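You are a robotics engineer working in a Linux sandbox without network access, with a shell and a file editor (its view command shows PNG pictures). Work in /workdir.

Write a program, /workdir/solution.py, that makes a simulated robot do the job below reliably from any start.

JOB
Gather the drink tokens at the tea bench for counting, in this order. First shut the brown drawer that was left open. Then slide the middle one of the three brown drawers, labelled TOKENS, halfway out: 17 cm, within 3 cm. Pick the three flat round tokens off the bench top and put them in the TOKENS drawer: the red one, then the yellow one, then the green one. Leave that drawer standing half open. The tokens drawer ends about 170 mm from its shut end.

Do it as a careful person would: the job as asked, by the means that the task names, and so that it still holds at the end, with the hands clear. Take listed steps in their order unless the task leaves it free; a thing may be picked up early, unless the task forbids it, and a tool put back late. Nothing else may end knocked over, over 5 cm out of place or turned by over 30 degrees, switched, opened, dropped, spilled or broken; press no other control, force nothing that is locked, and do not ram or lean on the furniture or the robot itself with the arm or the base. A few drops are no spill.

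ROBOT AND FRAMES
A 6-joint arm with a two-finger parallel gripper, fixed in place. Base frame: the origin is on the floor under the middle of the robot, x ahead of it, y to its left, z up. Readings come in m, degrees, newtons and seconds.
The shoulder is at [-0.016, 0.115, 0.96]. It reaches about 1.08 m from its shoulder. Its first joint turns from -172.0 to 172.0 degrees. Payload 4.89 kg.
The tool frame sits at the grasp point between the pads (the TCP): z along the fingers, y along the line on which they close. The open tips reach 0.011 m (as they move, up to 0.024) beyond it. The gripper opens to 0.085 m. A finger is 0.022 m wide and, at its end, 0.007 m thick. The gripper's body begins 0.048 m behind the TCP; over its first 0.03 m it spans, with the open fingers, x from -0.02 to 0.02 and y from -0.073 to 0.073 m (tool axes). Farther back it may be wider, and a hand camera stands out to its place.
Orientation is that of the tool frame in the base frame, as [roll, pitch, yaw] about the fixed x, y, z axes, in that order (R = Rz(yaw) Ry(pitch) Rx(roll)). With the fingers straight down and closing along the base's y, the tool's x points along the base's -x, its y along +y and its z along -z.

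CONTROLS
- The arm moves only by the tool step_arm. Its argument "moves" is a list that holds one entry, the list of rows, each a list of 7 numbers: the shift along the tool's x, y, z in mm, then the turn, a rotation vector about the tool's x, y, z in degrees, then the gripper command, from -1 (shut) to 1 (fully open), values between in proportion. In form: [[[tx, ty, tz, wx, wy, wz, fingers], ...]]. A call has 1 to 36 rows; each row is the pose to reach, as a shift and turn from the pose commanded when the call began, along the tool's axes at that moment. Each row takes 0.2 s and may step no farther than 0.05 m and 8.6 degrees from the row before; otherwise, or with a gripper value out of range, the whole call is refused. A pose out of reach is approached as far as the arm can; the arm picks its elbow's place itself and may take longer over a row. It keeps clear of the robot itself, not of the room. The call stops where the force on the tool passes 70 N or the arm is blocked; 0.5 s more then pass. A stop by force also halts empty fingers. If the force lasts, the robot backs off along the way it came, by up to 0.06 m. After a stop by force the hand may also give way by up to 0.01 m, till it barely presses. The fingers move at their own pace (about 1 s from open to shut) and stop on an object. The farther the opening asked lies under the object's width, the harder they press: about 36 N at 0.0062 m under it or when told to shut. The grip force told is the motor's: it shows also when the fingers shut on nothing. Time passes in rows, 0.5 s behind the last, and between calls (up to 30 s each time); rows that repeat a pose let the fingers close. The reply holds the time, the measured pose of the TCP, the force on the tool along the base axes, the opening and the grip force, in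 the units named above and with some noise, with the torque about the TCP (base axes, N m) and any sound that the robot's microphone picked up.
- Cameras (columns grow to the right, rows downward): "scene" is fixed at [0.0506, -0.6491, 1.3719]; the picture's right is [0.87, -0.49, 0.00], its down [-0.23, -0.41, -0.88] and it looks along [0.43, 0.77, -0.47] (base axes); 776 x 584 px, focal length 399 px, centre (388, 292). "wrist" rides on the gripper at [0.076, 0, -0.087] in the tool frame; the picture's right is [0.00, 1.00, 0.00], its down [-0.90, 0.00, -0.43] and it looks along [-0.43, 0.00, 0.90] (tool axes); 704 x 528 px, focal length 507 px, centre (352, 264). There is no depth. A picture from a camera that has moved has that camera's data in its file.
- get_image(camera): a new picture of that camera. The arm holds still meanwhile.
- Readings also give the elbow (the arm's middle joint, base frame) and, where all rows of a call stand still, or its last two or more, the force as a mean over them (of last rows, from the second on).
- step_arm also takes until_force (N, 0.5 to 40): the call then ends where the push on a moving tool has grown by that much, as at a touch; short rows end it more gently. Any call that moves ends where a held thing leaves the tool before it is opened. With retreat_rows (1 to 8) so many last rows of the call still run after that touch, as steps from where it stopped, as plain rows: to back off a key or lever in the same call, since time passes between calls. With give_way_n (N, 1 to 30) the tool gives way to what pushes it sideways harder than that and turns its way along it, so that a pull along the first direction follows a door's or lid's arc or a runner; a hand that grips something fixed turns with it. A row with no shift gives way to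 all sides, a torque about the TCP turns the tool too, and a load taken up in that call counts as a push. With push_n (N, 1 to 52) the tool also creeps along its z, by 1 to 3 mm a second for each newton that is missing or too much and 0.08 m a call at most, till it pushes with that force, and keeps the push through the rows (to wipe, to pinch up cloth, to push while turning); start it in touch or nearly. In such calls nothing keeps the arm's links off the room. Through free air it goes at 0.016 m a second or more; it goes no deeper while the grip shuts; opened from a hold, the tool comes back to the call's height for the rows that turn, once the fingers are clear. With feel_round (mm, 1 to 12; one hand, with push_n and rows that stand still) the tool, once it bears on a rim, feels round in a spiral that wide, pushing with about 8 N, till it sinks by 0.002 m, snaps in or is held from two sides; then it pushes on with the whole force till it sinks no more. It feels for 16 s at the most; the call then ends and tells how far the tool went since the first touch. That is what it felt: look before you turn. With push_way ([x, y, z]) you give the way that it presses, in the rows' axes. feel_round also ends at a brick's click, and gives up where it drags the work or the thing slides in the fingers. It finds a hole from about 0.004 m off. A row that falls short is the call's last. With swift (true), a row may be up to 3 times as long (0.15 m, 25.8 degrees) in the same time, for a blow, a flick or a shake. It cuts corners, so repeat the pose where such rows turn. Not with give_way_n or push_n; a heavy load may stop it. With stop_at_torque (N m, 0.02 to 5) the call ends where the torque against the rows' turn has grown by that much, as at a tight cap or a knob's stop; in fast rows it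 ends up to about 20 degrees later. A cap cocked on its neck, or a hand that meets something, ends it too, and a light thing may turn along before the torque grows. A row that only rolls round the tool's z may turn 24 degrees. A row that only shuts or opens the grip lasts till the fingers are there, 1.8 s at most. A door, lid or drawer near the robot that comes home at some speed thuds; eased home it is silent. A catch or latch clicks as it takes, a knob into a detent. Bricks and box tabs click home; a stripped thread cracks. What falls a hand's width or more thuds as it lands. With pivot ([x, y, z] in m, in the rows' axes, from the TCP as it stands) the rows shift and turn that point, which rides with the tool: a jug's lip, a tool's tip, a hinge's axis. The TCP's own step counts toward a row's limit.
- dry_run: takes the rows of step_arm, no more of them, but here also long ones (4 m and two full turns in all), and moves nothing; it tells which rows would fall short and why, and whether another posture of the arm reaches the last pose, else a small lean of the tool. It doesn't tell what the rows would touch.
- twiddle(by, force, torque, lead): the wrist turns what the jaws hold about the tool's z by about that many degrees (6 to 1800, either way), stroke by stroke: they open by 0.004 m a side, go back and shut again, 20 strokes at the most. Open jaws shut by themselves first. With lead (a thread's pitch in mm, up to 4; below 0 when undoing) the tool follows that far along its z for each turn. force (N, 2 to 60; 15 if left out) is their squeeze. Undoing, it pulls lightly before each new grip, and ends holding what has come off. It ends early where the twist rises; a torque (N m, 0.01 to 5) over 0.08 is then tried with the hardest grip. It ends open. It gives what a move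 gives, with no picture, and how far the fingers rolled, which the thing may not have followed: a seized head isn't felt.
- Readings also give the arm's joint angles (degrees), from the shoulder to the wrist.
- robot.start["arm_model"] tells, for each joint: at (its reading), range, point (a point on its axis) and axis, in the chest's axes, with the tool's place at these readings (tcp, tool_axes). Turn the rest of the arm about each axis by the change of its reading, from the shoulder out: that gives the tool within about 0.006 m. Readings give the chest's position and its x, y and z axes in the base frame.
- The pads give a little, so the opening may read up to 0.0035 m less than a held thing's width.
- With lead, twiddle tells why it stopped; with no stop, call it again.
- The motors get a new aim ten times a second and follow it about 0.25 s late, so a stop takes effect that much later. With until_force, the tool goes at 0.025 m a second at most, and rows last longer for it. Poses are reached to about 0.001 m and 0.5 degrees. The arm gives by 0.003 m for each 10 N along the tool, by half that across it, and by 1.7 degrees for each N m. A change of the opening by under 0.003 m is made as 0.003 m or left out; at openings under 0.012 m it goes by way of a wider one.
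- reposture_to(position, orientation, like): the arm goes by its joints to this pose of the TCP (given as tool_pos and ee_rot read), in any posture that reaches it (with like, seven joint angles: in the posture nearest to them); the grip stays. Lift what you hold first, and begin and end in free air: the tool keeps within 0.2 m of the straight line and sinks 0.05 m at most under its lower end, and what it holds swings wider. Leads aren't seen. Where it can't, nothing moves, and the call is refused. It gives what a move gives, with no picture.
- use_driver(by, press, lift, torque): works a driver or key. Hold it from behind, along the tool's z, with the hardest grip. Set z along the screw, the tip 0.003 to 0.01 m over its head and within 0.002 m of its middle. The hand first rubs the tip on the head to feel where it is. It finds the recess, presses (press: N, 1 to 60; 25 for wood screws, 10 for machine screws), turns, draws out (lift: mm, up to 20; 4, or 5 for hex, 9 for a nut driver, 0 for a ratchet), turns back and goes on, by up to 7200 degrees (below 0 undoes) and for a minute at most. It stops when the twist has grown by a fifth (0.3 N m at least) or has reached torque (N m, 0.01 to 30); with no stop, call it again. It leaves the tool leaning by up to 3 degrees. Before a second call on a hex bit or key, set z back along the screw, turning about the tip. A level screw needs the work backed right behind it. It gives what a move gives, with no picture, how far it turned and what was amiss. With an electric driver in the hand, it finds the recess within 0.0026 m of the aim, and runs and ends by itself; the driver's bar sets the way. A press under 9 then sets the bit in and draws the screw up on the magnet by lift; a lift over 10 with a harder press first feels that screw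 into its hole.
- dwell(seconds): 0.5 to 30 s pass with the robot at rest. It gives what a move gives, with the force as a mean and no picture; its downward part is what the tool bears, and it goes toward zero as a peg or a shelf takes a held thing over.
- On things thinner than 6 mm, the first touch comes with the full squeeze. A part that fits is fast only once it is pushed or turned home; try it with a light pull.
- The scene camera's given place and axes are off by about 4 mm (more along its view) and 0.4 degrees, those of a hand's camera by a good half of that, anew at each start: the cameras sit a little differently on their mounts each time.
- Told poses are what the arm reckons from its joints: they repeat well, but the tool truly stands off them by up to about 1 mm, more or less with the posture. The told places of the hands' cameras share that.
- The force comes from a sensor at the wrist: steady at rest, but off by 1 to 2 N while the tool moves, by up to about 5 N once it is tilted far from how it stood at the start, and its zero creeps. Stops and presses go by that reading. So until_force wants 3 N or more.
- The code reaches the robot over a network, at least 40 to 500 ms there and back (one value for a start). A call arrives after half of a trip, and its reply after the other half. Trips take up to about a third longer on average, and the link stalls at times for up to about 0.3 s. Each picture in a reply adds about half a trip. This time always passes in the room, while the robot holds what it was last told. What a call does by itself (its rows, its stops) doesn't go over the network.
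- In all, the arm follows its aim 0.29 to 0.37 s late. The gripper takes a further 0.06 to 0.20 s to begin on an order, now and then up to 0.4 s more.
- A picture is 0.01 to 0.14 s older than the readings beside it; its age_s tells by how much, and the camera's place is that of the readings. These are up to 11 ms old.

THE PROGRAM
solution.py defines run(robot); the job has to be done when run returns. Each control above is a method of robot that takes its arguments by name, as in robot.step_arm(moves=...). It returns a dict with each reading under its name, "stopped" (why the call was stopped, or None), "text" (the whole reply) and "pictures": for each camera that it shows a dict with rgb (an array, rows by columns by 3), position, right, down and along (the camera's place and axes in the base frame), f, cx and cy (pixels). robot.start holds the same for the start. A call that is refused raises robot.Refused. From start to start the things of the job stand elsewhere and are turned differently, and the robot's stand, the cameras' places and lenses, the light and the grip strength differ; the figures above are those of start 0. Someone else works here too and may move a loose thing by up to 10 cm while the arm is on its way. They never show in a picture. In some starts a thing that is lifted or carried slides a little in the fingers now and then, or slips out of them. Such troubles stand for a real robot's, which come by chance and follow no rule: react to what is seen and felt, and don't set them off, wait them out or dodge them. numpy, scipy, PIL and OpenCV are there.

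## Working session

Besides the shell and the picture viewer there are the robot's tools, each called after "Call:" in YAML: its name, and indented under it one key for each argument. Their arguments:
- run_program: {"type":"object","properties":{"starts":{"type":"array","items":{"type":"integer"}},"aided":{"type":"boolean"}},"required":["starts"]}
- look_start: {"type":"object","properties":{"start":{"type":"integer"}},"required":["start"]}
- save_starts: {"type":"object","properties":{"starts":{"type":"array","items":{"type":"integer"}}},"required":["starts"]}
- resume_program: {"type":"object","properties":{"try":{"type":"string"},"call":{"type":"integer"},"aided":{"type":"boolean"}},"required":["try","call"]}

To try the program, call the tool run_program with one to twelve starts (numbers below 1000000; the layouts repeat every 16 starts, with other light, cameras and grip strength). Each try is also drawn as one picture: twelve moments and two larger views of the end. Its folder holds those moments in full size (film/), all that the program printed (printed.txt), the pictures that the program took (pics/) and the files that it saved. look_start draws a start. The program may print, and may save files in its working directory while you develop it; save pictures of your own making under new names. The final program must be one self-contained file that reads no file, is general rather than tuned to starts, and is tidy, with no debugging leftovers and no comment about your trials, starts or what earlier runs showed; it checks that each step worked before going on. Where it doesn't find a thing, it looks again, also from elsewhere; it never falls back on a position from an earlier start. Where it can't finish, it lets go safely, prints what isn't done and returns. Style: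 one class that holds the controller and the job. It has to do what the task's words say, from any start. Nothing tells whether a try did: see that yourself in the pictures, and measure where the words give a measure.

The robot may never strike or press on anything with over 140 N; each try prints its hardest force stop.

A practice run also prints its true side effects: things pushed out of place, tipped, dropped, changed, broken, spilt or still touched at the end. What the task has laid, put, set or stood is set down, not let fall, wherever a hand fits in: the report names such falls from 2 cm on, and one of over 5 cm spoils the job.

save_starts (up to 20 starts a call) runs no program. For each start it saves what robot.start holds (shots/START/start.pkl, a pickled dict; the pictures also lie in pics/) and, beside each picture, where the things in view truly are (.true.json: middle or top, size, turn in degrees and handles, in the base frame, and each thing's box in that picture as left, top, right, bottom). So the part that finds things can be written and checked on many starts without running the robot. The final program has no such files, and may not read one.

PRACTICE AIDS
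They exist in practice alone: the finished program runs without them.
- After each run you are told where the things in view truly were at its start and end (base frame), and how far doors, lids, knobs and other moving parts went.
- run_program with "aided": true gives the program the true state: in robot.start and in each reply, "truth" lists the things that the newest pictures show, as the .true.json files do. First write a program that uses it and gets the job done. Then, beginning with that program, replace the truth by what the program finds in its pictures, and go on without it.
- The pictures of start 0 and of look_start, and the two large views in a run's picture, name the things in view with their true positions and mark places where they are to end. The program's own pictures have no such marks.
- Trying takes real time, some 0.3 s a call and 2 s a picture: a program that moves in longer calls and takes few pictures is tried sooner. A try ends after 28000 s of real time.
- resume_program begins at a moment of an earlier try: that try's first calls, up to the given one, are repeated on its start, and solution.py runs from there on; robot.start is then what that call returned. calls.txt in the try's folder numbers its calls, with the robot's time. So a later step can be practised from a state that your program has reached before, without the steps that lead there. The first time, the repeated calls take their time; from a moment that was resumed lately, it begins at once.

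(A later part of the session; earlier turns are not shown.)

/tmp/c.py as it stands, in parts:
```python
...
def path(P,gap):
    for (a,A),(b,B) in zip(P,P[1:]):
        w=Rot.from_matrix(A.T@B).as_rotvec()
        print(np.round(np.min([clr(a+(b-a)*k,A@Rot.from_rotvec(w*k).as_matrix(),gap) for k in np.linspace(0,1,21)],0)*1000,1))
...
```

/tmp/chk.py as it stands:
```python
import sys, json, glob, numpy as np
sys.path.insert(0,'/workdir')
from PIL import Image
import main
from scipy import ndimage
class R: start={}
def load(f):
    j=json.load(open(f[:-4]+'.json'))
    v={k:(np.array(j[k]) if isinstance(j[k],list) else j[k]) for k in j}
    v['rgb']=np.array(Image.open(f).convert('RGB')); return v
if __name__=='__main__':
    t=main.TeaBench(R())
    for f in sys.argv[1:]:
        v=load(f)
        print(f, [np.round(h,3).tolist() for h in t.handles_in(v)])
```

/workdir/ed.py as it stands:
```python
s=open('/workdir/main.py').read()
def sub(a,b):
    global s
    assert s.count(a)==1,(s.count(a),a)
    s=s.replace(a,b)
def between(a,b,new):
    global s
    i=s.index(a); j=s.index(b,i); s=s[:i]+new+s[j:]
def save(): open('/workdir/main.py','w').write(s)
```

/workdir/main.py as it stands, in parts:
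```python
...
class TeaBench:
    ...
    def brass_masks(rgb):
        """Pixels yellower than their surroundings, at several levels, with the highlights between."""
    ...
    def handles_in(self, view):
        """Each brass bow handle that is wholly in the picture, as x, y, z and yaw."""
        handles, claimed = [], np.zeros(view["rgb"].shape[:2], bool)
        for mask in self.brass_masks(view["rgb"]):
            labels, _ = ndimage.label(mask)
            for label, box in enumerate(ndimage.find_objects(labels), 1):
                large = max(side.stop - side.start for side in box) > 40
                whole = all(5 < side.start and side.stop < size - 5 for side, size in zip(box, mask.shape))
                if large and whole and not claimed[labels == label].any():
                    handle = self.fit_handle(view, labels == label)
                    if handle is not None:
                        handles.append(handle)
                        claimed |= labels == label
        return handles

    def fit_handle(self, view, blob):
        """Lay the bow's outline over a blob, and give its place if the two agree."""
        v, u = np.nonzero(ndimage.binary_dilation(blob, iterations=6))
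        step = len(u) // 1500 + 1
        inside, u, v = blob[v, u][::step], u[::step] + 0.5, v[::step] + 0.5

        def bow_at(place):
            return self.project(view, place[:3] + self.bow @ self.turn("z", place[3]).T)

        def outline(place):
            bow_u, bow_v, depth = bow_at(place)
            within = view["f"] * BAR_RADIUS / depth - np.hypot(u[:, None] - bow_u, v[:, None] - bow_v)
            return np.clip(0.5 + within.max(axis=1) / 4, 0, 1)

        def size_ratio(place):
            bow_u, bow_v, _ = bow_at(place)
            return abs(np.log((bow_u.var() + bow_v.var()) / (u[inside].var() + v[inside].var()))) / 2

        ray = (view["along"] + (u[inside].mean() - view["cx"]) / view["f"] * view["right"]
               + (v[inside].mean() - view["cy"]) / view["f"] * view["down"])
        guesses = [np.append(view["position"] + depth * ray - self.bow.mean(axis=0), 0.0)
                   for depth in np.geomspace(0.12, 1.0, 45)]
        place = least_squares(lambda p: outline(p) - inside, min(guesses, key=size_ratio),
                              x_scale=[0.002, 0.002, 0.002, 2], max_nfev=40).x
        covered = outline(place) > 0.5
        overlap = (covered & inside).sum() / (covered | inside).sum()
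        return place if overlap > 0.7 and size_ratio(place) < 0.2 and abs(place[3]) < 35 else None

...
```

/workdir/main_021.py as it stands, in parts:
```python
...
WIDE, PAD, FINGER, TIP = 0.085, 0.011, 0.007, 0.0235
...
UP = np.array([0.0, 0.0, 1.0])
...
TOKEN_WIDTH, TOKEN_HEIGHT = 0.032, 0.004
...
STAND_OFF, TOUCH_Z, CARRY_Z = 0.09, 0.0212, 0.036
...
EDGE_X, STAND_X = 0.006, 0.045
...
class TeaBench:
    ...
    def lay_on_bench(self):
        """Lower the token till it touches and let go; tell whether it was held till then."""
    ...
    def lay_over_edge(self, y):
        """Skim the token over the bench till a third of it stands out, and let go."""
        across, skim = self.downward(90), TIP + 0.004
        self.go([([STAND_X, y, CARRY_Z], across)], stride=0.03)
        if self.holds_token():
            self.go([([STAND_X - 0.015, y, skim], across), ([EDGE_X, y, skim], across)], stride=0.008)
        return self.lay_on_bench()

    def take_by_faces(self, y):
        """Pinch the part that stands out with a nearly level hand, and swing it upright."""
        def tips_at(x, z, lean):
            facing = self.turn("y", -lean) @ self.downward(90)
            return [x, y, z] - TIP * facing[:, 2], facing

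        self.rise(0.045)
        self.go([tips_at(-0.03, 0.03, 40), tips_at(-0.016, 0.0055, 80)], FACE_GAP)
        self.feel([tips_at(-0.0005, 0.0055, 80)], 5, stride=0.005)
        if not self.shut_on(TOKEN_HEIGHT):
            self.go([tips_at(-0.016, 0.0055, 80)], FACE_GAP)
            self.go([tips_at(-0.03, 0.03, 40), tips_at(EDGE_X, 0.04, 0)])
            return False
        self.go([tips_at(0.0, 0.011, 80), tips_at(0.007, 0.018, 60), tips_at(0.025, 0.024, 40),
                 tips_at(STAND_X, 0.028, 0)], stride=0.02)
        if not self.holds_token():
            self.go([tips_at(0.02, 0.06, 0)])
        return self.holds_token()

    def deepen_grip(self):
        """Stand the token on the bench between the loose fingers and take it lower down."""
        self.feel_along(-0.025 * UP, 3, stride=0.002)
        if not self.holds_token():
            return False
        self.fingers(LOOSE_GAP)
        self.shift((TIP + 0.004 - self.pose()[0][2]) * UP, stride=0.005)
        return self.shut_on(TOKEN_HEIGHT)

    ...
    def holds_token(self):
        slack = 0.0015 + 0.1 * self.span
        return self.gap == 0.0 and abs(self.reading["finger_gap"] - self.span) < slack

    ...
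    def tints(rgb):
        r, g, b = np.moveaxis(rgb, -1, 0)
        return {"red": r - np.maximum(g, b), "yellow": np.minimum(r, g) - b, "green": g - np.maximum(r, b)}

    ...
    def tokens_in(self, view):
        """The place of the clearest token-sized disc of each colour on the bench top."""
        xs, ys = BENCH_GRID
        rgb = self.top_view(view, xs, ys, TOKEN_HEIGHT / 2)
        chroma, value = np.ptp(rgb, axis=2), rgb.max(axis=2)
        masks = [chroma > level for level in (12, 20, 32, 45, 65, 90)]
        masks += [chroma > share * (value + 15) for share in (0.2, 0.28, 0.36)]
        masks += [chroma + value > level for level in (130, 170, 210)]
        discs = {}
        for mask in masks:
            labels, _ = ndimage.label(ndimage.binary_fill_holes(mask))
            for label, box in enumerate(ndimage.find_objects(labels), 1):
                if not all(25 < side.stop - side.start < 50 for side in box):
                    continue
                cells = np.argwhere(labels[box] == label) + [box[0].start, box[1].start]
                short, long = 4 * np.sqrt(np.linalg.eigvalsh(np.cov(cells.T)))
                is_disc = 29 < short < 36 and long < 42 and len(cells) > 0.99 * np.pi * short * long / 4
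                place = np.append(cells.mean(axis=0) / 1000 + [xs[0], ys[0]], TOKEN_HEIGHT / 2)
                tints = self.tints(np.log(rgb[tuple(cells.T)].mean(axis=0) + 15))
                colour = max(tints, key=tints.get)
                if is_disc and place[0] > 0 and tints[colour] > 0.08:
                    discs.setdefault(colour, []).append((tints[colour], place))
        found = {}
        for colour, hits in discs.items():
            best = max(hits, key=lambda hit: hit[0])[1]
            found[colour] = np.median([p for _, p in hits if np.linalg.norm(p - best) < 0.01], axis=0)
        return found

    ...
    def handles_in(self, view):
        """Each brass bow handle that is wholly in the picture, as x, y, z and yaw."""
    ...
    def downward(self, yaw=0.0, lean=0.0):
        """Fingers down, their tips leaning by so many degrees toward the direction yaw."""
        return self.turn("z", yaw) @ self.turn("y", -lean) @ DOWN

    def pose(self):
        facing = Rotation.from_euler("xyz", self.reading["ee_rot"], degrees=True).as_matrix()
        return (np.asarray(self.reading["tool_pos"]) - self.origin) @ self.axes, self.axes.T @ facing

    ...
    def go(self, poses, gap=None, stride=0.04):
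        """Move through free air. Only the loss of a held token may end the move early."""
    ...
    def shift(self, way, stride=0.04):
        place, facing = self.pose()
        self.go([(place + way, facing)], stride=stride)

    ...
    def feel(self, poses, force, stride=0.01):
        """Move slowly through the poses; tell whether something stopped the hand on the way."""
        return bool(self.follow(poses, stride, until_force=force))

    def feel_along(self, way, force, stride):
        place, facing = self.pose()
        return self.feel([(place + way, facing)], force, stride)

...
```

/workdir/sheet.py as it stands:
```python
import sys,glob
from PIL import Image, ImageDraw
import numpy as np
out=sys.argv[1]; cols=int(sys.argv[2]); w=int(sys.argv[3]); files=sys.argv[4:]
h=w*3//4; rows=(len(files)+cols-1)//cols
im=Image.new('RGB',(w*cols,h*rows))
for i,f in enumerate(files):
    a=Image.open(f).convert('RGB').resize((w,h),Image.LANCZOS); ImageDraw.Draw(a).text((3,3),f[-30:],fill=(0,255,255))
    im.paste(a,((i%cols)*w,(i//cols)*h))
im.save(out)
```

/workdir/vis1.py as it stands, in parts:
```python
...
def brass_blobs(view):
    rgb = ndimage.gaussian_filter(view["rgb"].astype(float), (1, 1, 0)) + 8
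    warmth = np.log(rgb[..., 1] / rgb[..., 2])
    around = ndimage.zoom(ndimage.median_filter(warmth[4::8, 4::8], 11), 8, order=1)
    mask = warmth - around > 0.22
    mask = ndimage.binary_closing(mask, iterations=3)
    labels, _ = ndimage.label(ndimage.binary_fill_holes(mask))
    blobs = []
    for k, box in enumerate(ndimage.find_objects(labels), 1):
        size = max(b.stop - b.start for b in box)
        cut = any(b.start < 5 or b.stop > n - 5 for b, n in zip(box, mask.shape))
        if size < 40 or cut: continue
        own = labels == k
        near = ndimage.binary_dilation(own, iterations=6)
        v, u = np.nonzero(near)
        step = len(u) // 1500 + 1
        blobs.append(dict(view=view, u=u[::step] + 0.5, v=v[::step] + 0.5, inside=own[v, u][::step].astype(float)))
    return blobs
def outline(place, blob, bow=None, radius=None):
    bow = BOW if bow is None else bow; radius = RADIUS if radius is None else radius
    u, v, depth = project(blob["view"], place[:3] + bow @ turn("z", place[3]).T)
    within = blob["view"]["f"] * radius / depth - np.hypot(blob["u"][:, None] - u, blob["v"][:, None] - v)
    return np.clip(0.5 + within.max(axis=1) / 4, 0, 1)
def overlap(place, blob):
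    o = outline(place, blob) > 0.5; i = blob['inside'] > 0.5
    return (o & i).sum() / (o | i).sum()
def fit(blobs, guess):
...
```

```bash
cd /workdir; cp main.py solution.py; grep -v "^ *pic" runs/022_start60/log.txt | sed -E "s/stopped in row/STOP/; s/: the force on the tool changed//; s/\{'until_force': ([0-9]+)\}/uf\1/" | cut -c1-190 | sed -n 6,75p
```

```text
  18.5 approach_handle<shut_open_drawer 20  [-211.9, 451.6, -101.0] [128.5, 0.0, 89.8] F [-0.9, -1.6, 1.9] gap 0.0316 
         handle [-143.7, 453.5, -157.2]
  23.8 grip_handle<shut_open_drawer 9 uf10 [-150.2, 452.8, -152.3] [128.0, 0.0, 89.7] F [-0.9, -1.5, 1.8] gap 0.0316 
  26.3 fingers<grip_handle<shut_open_drawer 6 {'give_way_n': 4} [-149.6, 452.9, -151.5] [127.8, 0.3, 90.0] F [0.6, -0.8, 4.7] gap 0.0096 
  29.2 slide<shut_open_drawer 11  [-21.9, 453.0, -151.3] [128.0, 0.3, 90.0] F [-3.1, 1.3, 3.9] gap 0.0096 
  31.1 shut_open_drawer 17 uf20 [0.1, 453.1, -151.3] [127.7, 0.3, 90.1] F [5.1, -0.3, 3.5] gap 0.0096 STOP 7 
  33.3 fingers<leave_handle<shut_open_drawer 1  [0.5, 453.1, -151.2] [127.7, 0.4, 90.1] F [-1.2, -1.7, 1.7] gap 0.032 
  34.6 leave_handle<shut_open_drawer 3  [-67.0, 452.2, -102.2] [127.9, 0.0, 89.8] F [-0.2, -1.2, 1.0] gap 0.032 
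         handle [6.2, 454.0, -157.2]
  37.5 rise<approach_handle<open_tokens_drawer 4  [-68.0, 452.0, 50.1] [128.0, 0.0, 89.7] F [-0.5, -1.1, 1.0] gap 0.032 
  42.0 approach_handle<open_tokens_drawer 18  [-51.0, -44.5, -109.1] [123.7, -17.7, 114.5] F [0.8, -0.4, 2.9] gap 0.032 
         handle [7.4, 2.0, -158.5]
  43.8 feel_front<open_tokens_drawer 2  [-17.4, -20.0, -137.3] [124.1, -18.1, 114.4] F [0.9, -0.2, 2.6] gap 0.032 
  47.4 feel_front<open_tokens_drawer 19 uf5 [7.4, -1.6, -156.0] [124.5, -17.9, 114.2] F [-0.7, 0.1, 2.5] gap 0.032 STOP 15
  48.3 grip_handle<adjust_opening<open_tokens_drawer 1 uf10 [5.2, -4.9, -153.9] [124.0, -18.1, 114.4] F [1.1, -0.1, 2.3] gap 0.032 
  50.8 fingers<grip_handle<adjust_opening 6 {'give_way_n': 4} [5.6, -4.9, -153.1] [124.1, -17.7, 114.7] F [0.4, 0.0, 2.4] gap 0.0096 
  54.7 slide<adjust_opening<open_tokens_drawer 16  [-182.9, -4.9, -153.3] [124.0, -17.5, 114.7] F [3.1, -5.0, 6.3] gap 0.0096 
  56.8 fingers<leave_handle<adjust_opening 1  [-183.2, -4.9, -153.3] [124.1, -17.5, 114.8] F [1.3, 0.1, 2.8] gap 0.032 
  58.2 leave_handle<adjust_opening<open_tokens_drawer 3  [-239.1, -45.0, -110.3] [123.7, -18.1, 114.8] F [1.2, -0.2, 2.5] gap 0.032 
  59.9 rise<view_drawer<view_drawer 5  [-239.1, -44.3, 60.4] [123.9, -18.0, 114.6] F [1.2, -0.1, 2.3] gap 0.032 
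  63.4 view_drawer<view_drawer<open_tokens_drawer 14  [-79.1, -0.5, 100.2] [179.8, -10.0, 179.9] F [-0.3, 0.1, -0.4] gap 0.0848 
         handle [-178.6, -1.5, -156.5]
         opening 0.1885 bias -6.568516413443803e-05 origin [0.7403, -0.2313, 0.9186] yaw -0.01 lane 0.093
  66.9 find_token<pick<stow 4  [-0.2, 1.1, 209.5] [-179.7, 5.2, 180.0] F [-0.4, -0.2, 0.1] gap 0.0848 
         token red [101.0, 149.8] [0.8414, -0.0816, 0.9206]
  69.0 find_token<pick<stow 5  [50.4, 154.8, 121.4] [-179.9, -0.2, 174.6] F [-0.1, -0.4, 0.5] gap 0.0848 
         token red [100.5, 146.7] [0.8409, -0.0847, 0.9206]
  70.6 pick<stow 3  [100.3, 146.6, 40.8] [179.9, 0.1, 174.1] F [-0.1, -0.3, 0.2] gap 0.052 
         token red [100.3, 147.1] [0.8407, -0.0842, 0.9206]
  71.8 pinch<pick<stow 1  [100.8, 147.4, 32.4] [-179.8, 0.0, 174.5] F [0.0, -0.4, -0.1] gap 0.052 
  74.0 pinch<pick<stow 12 uf4 [100.7, 147.3, 22.3] [-179.9, 0.0, 174.4] F [-0.1, -0.3, 1.1] gap 0.052 STOP 8 
         token red [100.5, 146.8] [0.8409, -0.0846, 0.9206]
  75.1 pinch<pick<stow 1  [100.7, 147.6, 22.2] [-179.9, 0.0, 174.4] F [-0.4, 0.1, 0.4] gap 0.052 
  76.6 fingers<shut_on<pinch 1  [100.5, 147.5, 24.3] [-179.9, 0.1, 174.5] F [0.8, 0.6, 3.3] gap 0.0316 
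  78.0 pinch<pick<stow 3  [100.5, 147.4, 34.4] [-179.9, 0.0, 174.4] F [0.1, 0.3, 0.2] gap 0.0316 
  79.3 lay_over_edge<regrip<stow 14  [85.5, 133.3, 34.9] [-180.0, 0.1, -159.6] F [0.4, 0.1, 0.1] gap 0.0 STOP 4: the held thing left the tool; 
  81.0 fingers<lay_on_bench<lay_over_edge 1  [85.6, 133.3, 34.9] [-180.0, 0.0, -159.6] F [0.4, 0.0, 0.1] gap 0.0524 
  82.0 rise<find_token<pick 1  [85.8, 133.2, 59.8] [-180.0, 0.0, -159.6] F [0.1, 0.1, 0.2] gap 0.0528 
  83.5 find_token<pick<stow 4  [35.2, 138.9, 121.5] [179.8, 0.0, 173.2] F [-0.2, -0.1, 0.2] gap 0.0852 
         token red [90.8, 154.2] [0.8312, -0.0772, 0.9217]
  85.2 pick<stow 3  [91.7, 154.7, 40.7] [-179.7, 0.1, 174.7] F [-0.2, 0.0, 0.5] gap 0.0524 
         token red [90.1, 153.9] [0.8305, -0.0775, 0.9217]
  86.4 pinch<pick<stow 1  [89.4, 153.7, 32.7] [-180.0, -0.2, 174.7] F [0.0, 0.0, 0.8] gap 0.0524 
  88.7 pinch<pick<stow 12 uf4 [89.4, 153.6, 21.2] [-180.0, -0.2, 174.7] F [0.5, 0.2, 1.1] gap 0.0524 STOP 9 
         token red [90.5, 153.8] [0.8309, -0.0776, 0.9217]
  89.9 pinch<pick<stow 1  [90.3, 153.2, 22.3] [-180.0, -0.2, 174.7] F [0.2, 0.0, 0.4] gap 0.0524 
  91.4 fingers<shut_on<pinch 1  [90.1, 153.3, 24.1] [-179.9, 0.0, 174.7] F [0.9, -0.8, 2.8] gap 0.0312 
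  92.7 pinch<pick<stow 3  [90.1, 153.5, 34.6] [-179.9, -0.1, 174.7] F [-0.1, -0.1, 0.2] gap 0.0312 
  96.2 lay_over_edge<regrip<stow 14  [44.6, 95.0, 35.9] [179.9, 0.1, -90.1] F [0.1, -0.1, 0.4] gap 0.0312 
  98.3 lay_over_edge<regrip<stow 7  [6.2, 95.0, 26.8] [179.9, 0.1, -90.1] F [0.5, -0.7, 0.5] gap 0.0312 
  99.8 lay_on_bench<lay_over_edge<regrip 12 uf4 [6.2, 95.0, 24.3] [179.9, 0.1, -90.1] F [0.3, 0.3, 0.8] gap 0.0312 STOP 5 
 100.8 lay_on_bench<lay_over_edge<regrip 1  [6.3, 95.0, 24.9] [179.9, 0.1, -90.1] F [0.3, -0.2, 0.6] gap 0.0312 
 102.1 fingers<lay_on_bench<lay_over_edge 1  [6.3, 95.0, 25.0] [179.9, 0.1, -90.1] F [0.4, 0.0, 0.5] gap 0.052 
 103.0 rise<take_by_faces<regrip 1  [6.2, 95.0, 45.1] [179.9, 0.1, -90.1] F [0.3, -0.3, 0.1] gap 0.052 
 106.1 take_by_faces<regrip<stow 12  [-39.0, 94.8, 10.6] [-99.7, -0.1, -89.7] F [-0.3, -2.5, 2.5] gap 0.0241 
 107.6 take_by_faces<regrip<stow 4 uf5 [-23.5, 94.7, 8.6] [-99.7, 0.0, -90.2] F [-0.4, -2.6, 1.9] gap 0.0241 
 109.1 fingers<shut_on<take_by_faces 1  [-23.5, 94.8, 9.1] [-99.9, 0.3, -90.2] F [-0.3, -2.0, 4.1] gap 0.0044 
 112.4 take_by_faces<regrip<stow 13  [44.9, 95.0, 50.4] [-179.9, -0.3, -90.0] F [0.3, 0.0, 0.2] gap 0.004 
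 113.8 deepen_grip<regrip<stow 13 uf3 [44.8, 95.3, 47.5] [-179.9, -0.3, -90.0] F [0.4, -0.1, 1.0] gap 0.004 STOP 4 
 115.4 fingers<deepen_grip<regrip 1  [44.7, 95.3, 47.5] [-179.9, -0.3, -90.0] F [0.2, -0.1, 0.8] gap 0.01 
 116.9 deepen_grip<regrip<stow 4  [45.0, 95.3, 27.4] [-179.9, -0.3, -90.0] F [0.1, 0.0, 0.6] gap 0.01 
 118.2 fingers<shut_on<deepen_grip 1  [45.0, 95.3, 27.5] [-179.9, -0.3, -90.0] F [-0.1, -0.1, 0.7] gap 0.004 
 119.2 rise<set_down<stow 1  [44.9, 95.1, 41.6] [-179.9, -0.3, -90.0] F [0.3, 0.0, 0.1] gap 0.004 
 120.9 set_down<stow 10  [-69.0, 92.6, 42.5] [173.0, -4.6, -121.3] F [0.6, 0.1, 0.5] gap 0.0 STOP 6: the held thing left the tool;  heard: thud
 121.8 rise<find_token<pick 1  [-69.2, 92.8, 60.0] [172.9, -4.7, -121.2] F [0.6, 0.3, 0.1] gap 0.0 
 124.5 find_token<pick<stow 10  [-4.1, 103.6, 121.4] [180.0, 0.1, 170.1] F [-0.2, -0.4, -0.1] gap 0.0852 
         token red None None
 126.4 find_token<pick<stow 4  [-0.4, -0.2, 209.3] [179.9, 4.9, 179.7] F [0.2, -0.2, 0.5] gap 0.0852 
         token red None None
 128.7 find_token<pick<stow 6  [-0.6, 200.1, 210.7] [-179.9, 4.9, -179.8] F [0.0, -0.5, 0.7] gap 0.0852 
```

```bash
cd /workdir; cat > solution.py <<'E'
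def run(robot):
    print(robot.start["text"][:700])
E
```

```text
(no output)
```

Call:
resume_program:
  try: "021_start60"
  call: 56
  aided: true

```text
start 60: the program ran to its end; ended at 84 s after 0 calls; force stops 1, the hardest at 74 N; side effects: none; picture: runs/023_start60/film.png
truly, at the start (base frame, m): spoons drawer middle [0.778, 0.221, 0.764], slid to 0.15 (shut 0.0, open 0.336); tokens drawer middle [0.928, -0.23, 0.764], slid to 0.0 (shut 0.0, open 0.336); drink token middle [0.838, -0.081, 0.922], turned -168.0 degrees; drink token middle [0.807, -0.234, 0.922], turned -176.0 degrees; drink token middle [0.786, -0.382, 0.922], turned -16.0 degrees
truly, at the end (base frame, m): spoons drawer middle [0.928, 0.221, 0.764], slid to 0.0002 (shut 0.0, open 0.336); tokens drawer middle [0.74, -0.23, 0.764], slid to 0.1877 (shut 0.0, open 0.336); drink token middle [0.777, -0.14, 0.922], turned -73.0 degrees; inside of the tokens drawer top [0.786, -0.23, 0.725], turned 0.0 degrees; drink token middle [0.807, -0.234, 0.922], turned -176.0 degrees; drink token middle [0.786, -0.382, 0.922], turned -16.0 degrees; drink token middle [0.727, -0.15, 0.727], turned 146.0 degrees; drink token middle [0.771, -0.149, 0.727], turned -118.0 degrees; drink token middle [0.725, -0.11, 0.727], turned -167.0 degrees; drink token middle [0.771, -0.111, 0.727], turned 79.0 degrees; drink token middle [0.685, -0.152, 0.727], turned -178.0 degrees; drink token middle [0.689, -0.106, 0.727], turned 24.0 degrees; drink token middle [0.769, -0.216, 0.727], turned -119.0 degrees; drink token middle [0.73, -0.221, 0.727], turned -106.0 degrees; drink token middle [0.684, -0.221, 0.727], turned 1.0 degrees; drink token middle [0.769, -0.261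, 0.727], turned 174.0 degrees
truly, parts that move: spoons drawer slides from 0 (shut) to 336 (open) mm: 150 at the start, 0.2 to 150.4 on the way, 0.2 at the end; tokens drawer slides from 0 (shut) to 336 (open) mm: 0 at the start, 0 to 187.7 on the way, 187.7 at the end; coffee cupboard door turns from 0 (shut) to 110 (open) degrees: 0 at the start, 0 to 0 on the way, 0 at the end; tea cupboard door turns from 0 (shut) to 110 (open) degrees: 0 at the start, 0 to 0 on the way, 0 at the end
clock: 84.2
tool_pos: [0.7475, -0.1371, 0.9465]
ee_rot: [-179.9, 0.3, -89.9]
force: [0.2, 0.3, 0.0]
ft_torque: [-0.05, 0.03, 0.0]
finger_gap: 0.0
grip_force: 35.0
joint angles: [-22.4, 31.1, 0.0, 79.1, 110.2, 89.7, -112.5]
elbow: [0.2661, -0.077, 1.3238]
joints allow a turn about the tool's z of: [280.0, -60.0]
chest position: [0.0004, 0.0, 0.9599]
chest axes: [[1.0, 0.0, -0.0003], [0.0, 1.0, 0.0001], [0.0003, -0.0001, 1.0]]
stops so far: 1, the hardest at 74 N
stopped in row 7: the force on the tool passed its limit at 74 N (the readings are from after the stop); the commanded pose is now the measured one
```

```bash
cd /workdir; cp main.py solution.py; p=runs/021_start60/pics; python3 sheet.py /tmp/s60.png 4 400 $p/063_wrist.png $p/076_wrist.png $p/083_wrist.png $p/093_wrist.png $p/100_wrist.png $p/111_wrist.png $p/203_wrist.png $p/214_wrist.png
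```

```text
(no output)
```

View /tmp/s60.png

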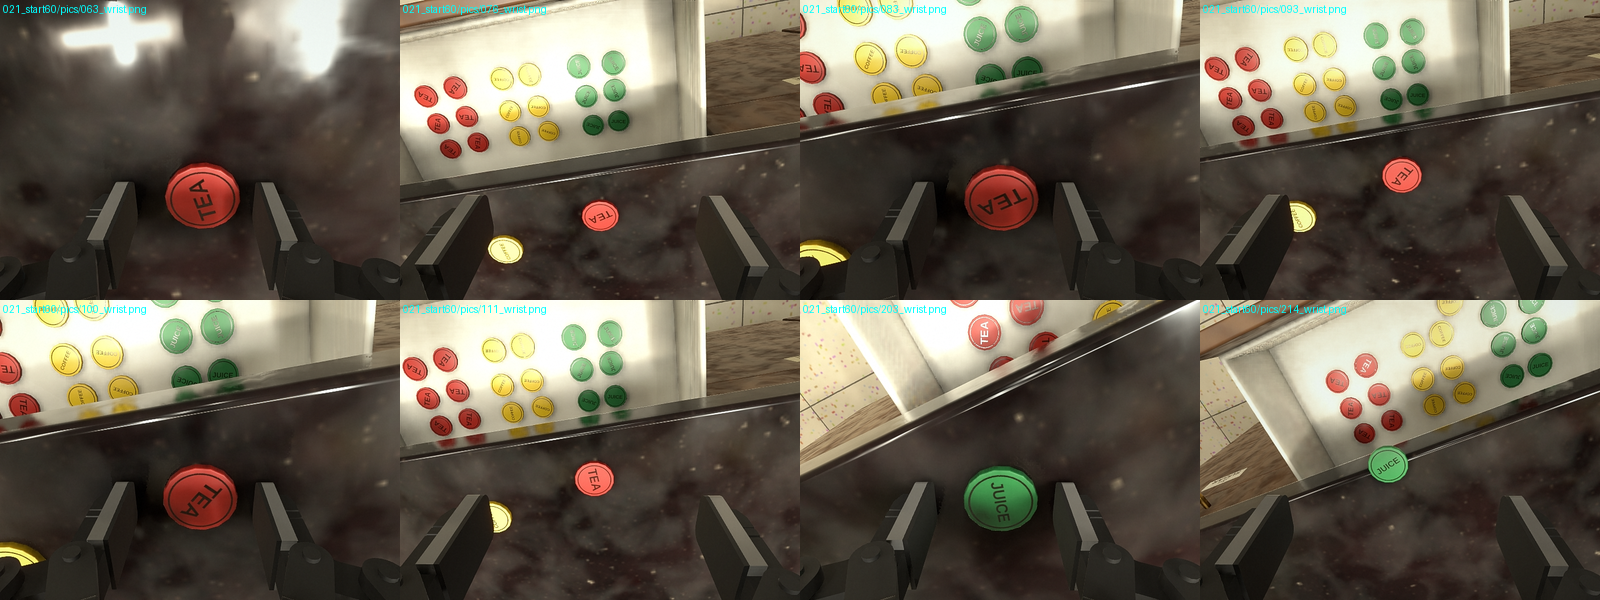

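```bash
cd /workdir; python3 - <<'E'
import ed
ed.between('        across, skim = self.downward(90), TIP + 0.004', '    def take_by_faces', '''        across, height = self.downward(90), TIP + TOKEN_HEIGHT + 0.0025
        self.go([([STAND_X, y, CARRY_Z], across)], stride=0.03)
        skim = [([x, y, height], across) for x in (STAND_X - 0.015, EDGE_X)]
        arrived = self.holds_token() and not self.feel(skim, 5, stride=0.005)
        return self.lay_on_bench() and arrived

''')
ed.sub('''        self.shift((TIP + 0.004 - self.pose()[0][2]) * UP, stride=0.005)
''','''        self.feel_along((TIP + 0.004 - self.pose()[0][2]) * UP, 5, stride=0.005)
''')
ed.sub('if is_disc and place[0] > 0 and tints[colour] > 0.08:','if is_disc and tints[colour] > 0.08:')
ed.save()
E
cat > /tmp/ev5.py <<'E'
import sys; sys.path.insert(0,'/tmp')
from chk import *
import main_021, re
from multiprocessing import Pool
def work(d):
    out=[]
    lines=open(d+'/log.txt').read().split('\n')
    o=[l for l in lines if 'origin' in l][-1]
    origin=np.array(eval(re.search(r'origin (\[.*?\])',o).group(1)))
    p=sorted(glob.glob(d+'/pics/*wrist.png'))[1:]
    whos=[l.split()[1] for l in lines if l.strip().startswith('pic')]
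    n=0
    for f,w in zip(p,whos):
        if 'sight_token' not in w: continue
        v=load(f); v['position']=v['position']-origin
        a=main_021.TeaBench(R()).tokens_in(v); b=main.TeaBench(R()).tokens_in(v); n+=1
        if set(a)!=set(b) or any(np.linalg.norm(a[k]-b[k])>1e-4 for k in a): out.append((f,a,b))
    return n,out
if __name__=='__main__':
    ds=[d for d in sorted(glob.glob('runs/01[78]_*')+glob.glob('runs/022_*'))]
    with Pool(2) as P: r=P.map(work,ds)
    print(sum(n for n,_ in r),[o for _,o in r if o])
E
OMP_NUM_THREADS=1 python3 /tmp/ev5.py
cat > /tmp/ev6.py <<'E'
import sys; sys.path.insert(0,'/tmp')
from chk import *
for d in sys.argv[1:]:
    for f in sorted(glob.glob(d+'/pics/*wrist.png'))[8:]:
        v=load(f)
        if v['along'][0]<-0.5 and v['position'][2]>1.08:
            print(f,np.round(v['position'],4),np.round(v['along'],4),[np.round(h,4).tolist() for h in main.TeaBench(R()).handles_in(v)])
E
python3 /tmp/ev6.py runs/021_start29 runs/020_start51
```

```text
192 []
```

```bash
cd /workdir; cat > /tmp/ev6.py <<'E'
import sys; sys.path.insert(0,'/tmp')
from chk import *
for d in sys.argv[1:]:
    out=[]
    for f in sorted(glob.glob(d+'/pics/*wrist.png'))[8:]:
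        v=load(f)
        if 0.2<v['along'][0]<0.3 and abs(v['along'][1])<0.03:
            out.append((f[-13:-10],[np.round(h[[0,2]]*1000,1).tolist() for h in main.TeaBench(R()).handles_in(v)]))
    print(d,out)
E
python3 /tmp/ev6.py runs/021_start* runs/020_start5[159]
```

```text
runs/021_start18 [('049', [[461.5, 757.2]]), ('102', [[461.8, 757.5]]), ('146', [[461.8, 757.3]]), ('191', [[462.0, 756.9]])]
runs/021_start28 [('050', [[561.6, 755.3]]), ('101', [[561.9, 755.1]]), ('145', [[561.5, 754.3]]), ('187', [[561.6, 755.3]])]
runs/021_start29 [('048', [[504.1, 739.6]]), ('100', [[506.5, 759.6]]), ('144', [[506.5, 759.3]]), ('186', [[506.8, 759.9]])]
runs/021_start30 [('050', [[560.1, 759.0]]), ('103', [[560.3, 759.0]]), ('147', [[560.4, 759.3]]), ('205', [[560.5, 760.0]])]
runs/021_start38 [('050', [[561.6, 762.3]]), ('101', [[562.0, 763.1]]), ('145', [[561.4, 761.9]]), ('187', [[561.9, 762.0]])]
runs/021_start39 [('050', [[457.2, 757.5]]), ('099', [[457.3, 758.4]]), ('194', [[456.8, 757.1]]), ('242', [[457.4, 757.6]])]
runs/021_start41 [('050', [[562.7, 759.2]]), ('099', [[562.8, 758.9]]), ('160', [[562.2, 759.0]]), ('233', [[562.7, 758.8]])]
runs/021_start43 [('049', [[563.0, 760.4]]), ('099', [[563.3, 761.5]]), ('146', [[563.3, 762.1]]), ('188', [[563.1, 761.0]])]
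runs/021_start60 [('049', [[562.4, 761.4]]), ('151', [[562.9, 762.6]]), ('193', [[562.4, 761.1]]), ('252', [[562.7, 763.3]])]
runs/021_start61 [('049', [[514.7, 764.2]]), ('120', [[514.4, 763.4]]), ('180', [[514.6, 764.2]]), ('237', [[514.4, 764.0]])]
runs/021_start62 [('052', [[562.9, 757.4]]), ('107', [[562.5, 757.3]]), ('158', [[562.3, 757.1]]), ('200', [[562.8, 757.5]])]
runs/021_start63 [('050', [[561.3, 758.2]]), ('103', [[561.2, 757.3]]), ('147', [[561.3, 758.1]]), ('189', [[561.1, 758.0]])]
runs/020_start51 [('049', [[462.8, 761.4]]), ('100', [[462.7, 761.2]]), ('143', [[462.6, 760.3]]), ('185', [[462.6, 759.9]])]
runs/020_start55 [('050', [[463.5, 760.5]]), ('101', [[463.7, 760.1]]), ('162', [[464.0, 760.5]]), ('219', [[464.2, 760.3]])]
runs/020_start59 [('049', [[562.3, 759.6]]), ('100', [[562.4, 759.7]]), ('161', [[562.7, 759.2]]), ('202', [[562.8, 759.2]])]
```

```bash
cd /workdir; cat > /tmp/ev7.py <<'E'
import sys; sys.path.insert(0,'/tmp')
from chk import *
src=open('/workdir/main.py').read().replace("return place if overlap > 0.7","self.last=(overlap,size_ratio(place))\n        return place if overlap > 0.7")
ns={}; exec(src,ns); t=ns['TeaBench'](R())
ims=[]
for f in sys.argv[1:]:
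    v=load(f); row=[]
    for mask in t.brass_masks(v['rgb']):
        labels,_=ndimage.label(mask)
        a=v['rgb'].copy(); a[mask&~ndimage.binary_erosion(mask)]=[0,255,255]; row.append(a[20:150,240:480])
        for label,box in enumerate(ndimage.find_objects(labels),1):
            if max(s.stop-s.start for s in box)>40 and box[0].stop<160 and box[0].start>5:
                h=t.fit_handle(v,labels==label); print(f[-13:-10],None if h is None else np.round(h,4),np.round(t.last,3))
    ims.append(np.hstack(row))
Image.fromarray(np.vstack(ims)).resize((1440,195*len(ims))).save('/tmp/m.png')
E
python3 /tmp/ev7.py runs/021_start29/pics/048_wrist.png runs/021_start29/pics/100_wrist.png
```

```text
048 [ 0.5041 -0.1783  0.7396 -0.1966] [0.724 0.001]
048 [ 0.5067 -0.1807  0.7602  0.0167] [0.866 0.023]
048 None [0.084 0.093]
048 None [0.312 0.045]
048 None [0.614 0.003]
048 None [0.362 0.371]
048 None [0.343 0.166]
048 None [0.424 0.231]
048 None [0.106 0.036]
048 None [0.505 0.105]
048 None [0.508 0.077]
048 [ 0.4993 -0.1736  0.7012 -0.3462] [0.785 0.05 ]
100 [ 0.5065 -0.1806  0.7596  0.0714] [0.839 0.032]
100 [ 0.5065 -0.181   0.7605  0.0354] [0.869 0.024]
100 None [0.32  0.353]
100 None [0.296 0.361]
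100 None [0.392 0.045]
100 None [0.618 0.011]
100 None [0.333 0.427]
100 None [0.414 0.188]
100 None [0.33  0.029]
100 None [0.386 0.201]
100 None [0.529 0.161]
100 None [0.108 0.002]
100 None [0.306 0.691]
100 None [0.55  0.158]
100 None [0.61  0.125]
```

View /tmp/m.png

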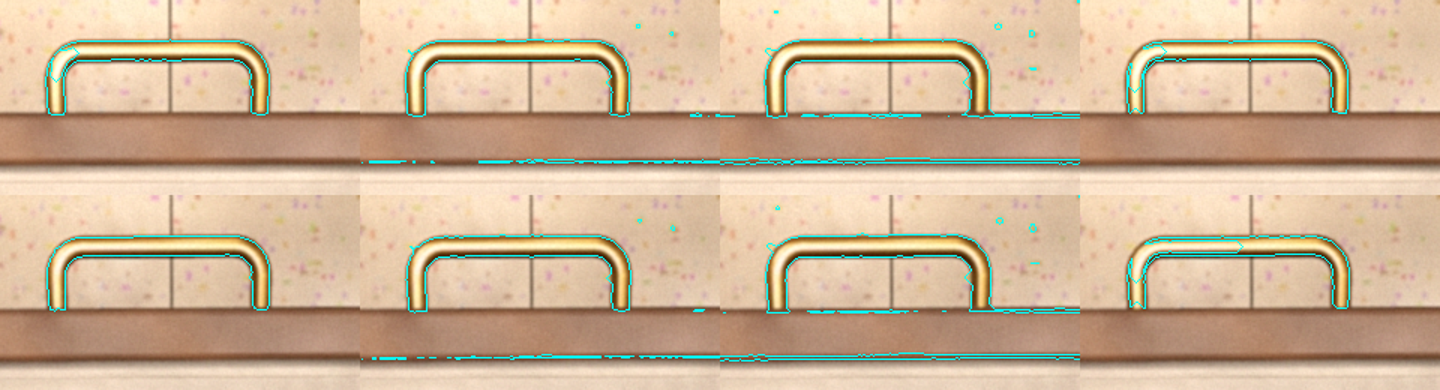

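```bash
cd /workdir; python3 - <<'E'
import ed
ed.between('        handles, claimed = [], np.zeros', '        v, u = np.nonzero(ndimage.binary_dilation(blob', '''        blobs = []
        for mask in self.brass_masks(view["rgb"]):
            labels, _ = ndimage.label(mask)
            for label, box in enumerate(ndimage.find_objects(labels), 1):
                large = max(side.stop - side.start for side in box) > 40
                whole = all(5 < side.start and side.stop < size - 5 for side, size in zip(box, mask.shape))
                if large and whole:
                    blobs.append(labels == label)
        fits = [(*self.fit_handle(view, blob), blob) for blob in blobs]
        handles, claimed = [], np.zeros(view["rgb"].shape[:2], bool)
        for place, match, blob in sorted(fits, key=lambda fit: -fit[1]):
            if match > 0.7 and not claimed[blob].any():
                handles.append(place)
                claimed |= blob
        return handles

    def fit_handle(self, view, blob):
        """Lay the bow's outline over a blob; give its place and how well the two match, 0 to 1."""
''')
ed.sub('''        return place if overlap > 0.7 and size_ratio(place) < 0.2 and abs(place[3]) < 35 else None''',
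'''        return place, overlap if size_ratio(place) < 0.2 and abs(place[3]) < 35 else 0.0''')
ed.save()
E
cat > /tmp/ev8.py <<'E'
import sys; sys.path.insert(0,'/tmp')
from chk import *
import time, main_021, pickle
from multiprocessing import Pool
LAY={0:(.69,-.13),1:(.64,-.23),2:(.64,-.23),3:(.64,-.18),4:(.69,-.23),5:(.64,-.18),6:(.74,-.13),7:(.64,-.18),8:(.69,-.23),9:(.74,-.18),10:(.69,-.18),11:(.74,-.18),12:(.74,-.23),13:(.69,-.18),14:(.74,-.18),15:(.74,-.13)}
def work(a):
    f,kind,s=a
    v=load(f); t0=time.time(); n=main.TeaBench(R()).handles_in(v); dt=time.time()-t0
    o=main_021.TeaBench(R()).handles_in(v)
    x,y=LAY[s%16]; x+=0.010
    T=np.array([[x,y,.762],[x-.188,y,.762],[x-.15,y+.451,.762],[x,y+.451,.762],[x,y-.451,.762]])
    err=lambda hs:[min((h[:3]-t for t in T),key=np.linalg.norm) for h in hs]
    return f,kind,err(o),err(n),dt
if __name__=='__main__':
    fs=[]
    for d in sorted(glob.glob('runs/02[01]_*')):
        s=int(d.split('start')[1]); p=sorted(glob.glob(d+'/pics/*wrist.png'))[1:]
        fs+=[(f,'survey',s) for f in p[:5]]+[(f,'close',s) for f in p[5:8]]+[(p[8],'drawer',s),(p[-1],'drawer',s)]
    with Pool(2) as P: res=P.map(work,fs)
    pickle.dump(res,open('/tmp/ev8.pkl','wb'))
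    print('time max/mean',max(r[-1] for r in res),np.mean([r[-1] for r in res]))
    for k in ('survey','close','drawer'):
        for i,name in ((2,'old'),(3,'new')):
            e=np.array([x for r in res if r[1]==k for x in r[i]])*1000
            near=np.linalg.norm(e,axis=1)<60
            if k=='close': near=np.linalg.norm(e,axis=1)<15
            print(k,name,'n',near.sum(),'far',(~near).sum(),'empty',sum(not r[i] for r in res if r[1]==k),'mean',e[near].mean(0).round(1),'sd',e[near].std(0).round(1),'max',np.abs(e[near]).max(0).round(1))
E
OMP_NUM_THREADS=1 python3 /tmp/ev8.py
```

```text
time max/mean 2.761888265609741 1.0961332023143768
survey old n 179 far 0 empty 0 mean [ 1.8 -1.  -2.5] sd [3.7 3.4 4. ] max [15.2 10.4 13.2]
survey new n 179 far 0 empty 0 mean [ 0.7 -1.  -1.2] sd [4.3 3.4 4.1] max [15.2 10.4 12.8]
close old n 72 far 10 empty 0 mean [ 0.1  0.4 -0.6] sd [2.4 2.  2. ] max [5.  4.7 5.1]
close new n 72 far 10 empty 0 mean [-0.4  0.5 -0.3] sd [2.4 2.  2. ] max [5.6 4.7 4.8]
drawer old n 48 far 0 empty 0 mean [-0.6 -0.5 -3. ] sd [2.3 2.4 3.9] max [ 7.9  4.6 22.4]
drawer new n 48 far 0 empty 0 mean [-0.5 -0.5 -2.3] sd [2.1 2.4 2.7] max [5.3 4.6 6.9]
```

```bash
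cd /workdir; cp main.py solution.py; awk 'length>110' solution.py; python3 -c "import solution"; diff main_021.py solution.py
```

```text
378c378
<         across, skim = self.downward(90), TIP + 0.004
---
>         across, height = self.downward(90), TIP + TOKEN_HEIGHT + 0.0025
380,382c380,382
<         if self.holds_token():
<             self.go([([STAND_X - 0.015, y, skim], across), ([EDGE_X, y, skim], across)], stride=0.008)
<         return self.lay_on_bench()
---
>         skim = [([x, y, height], across) for x in (STAND_X - 0.015, EDGE_X)]
>         arrived = self.holds_token() and not self.feel(skim, 5, stride=0.005)
>         return self.lay_on_bench() and arrived
409c409
<         self.shift((TIP + 0.004 - self.pose()[0][2]) * UP, stride=0.005)
---
>         self.feel_along((TIP + 0.004 - self.pose()[0][2]) * UP, 5, stride=0.005)
517c517
<                 if is_disc and place[0] > 0 and tints[colour] > 0.08:
---
>                 if is_disc and tints[colour] > 0.08:
550c550
<         handles, claimed = [], np.zeros(view["rgb"].shape[:2], bool)
---
>         blobs = []
556,560c556,563
<                 if large and whole and not claimed[labels == label].any():
<                     handle = self.fit_handle(view, labels == label)
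<                     if handle is not None:
<                         handles.append(handle)
<                         claimed |= labels == label
---
>                 if large and whole:
>                     blobs.append(labels == label)
>         fits = [(*self.fit_handle(view, blob), blob) for blob in blobs]
>         handles, claimed = [], np.zeros(view["rgb"].shape[:2], bool)
>         for place, match, blob in sorted(fits, key=lambda fit: -fit[1]):
>             if match > 0.7 and not claimed[blob].any():
>                 handles.append(place)
>                 claimed |= blob
564c567
<         """Lay the bow's outline over a blob, and give its place if the two agree."""
---
>         """Lay the bow's outline over a blob; give its place and how well the two match, 0 to 1."""
589c592
<         return place if overlap > 0.7 and size_ratio(place) < 0.2 and abs(place[3]) < 35 else None
---
>         return place, overlap if size_ratio(place) < 0.2 and abs(place[3]) < 35 else 0.0
```

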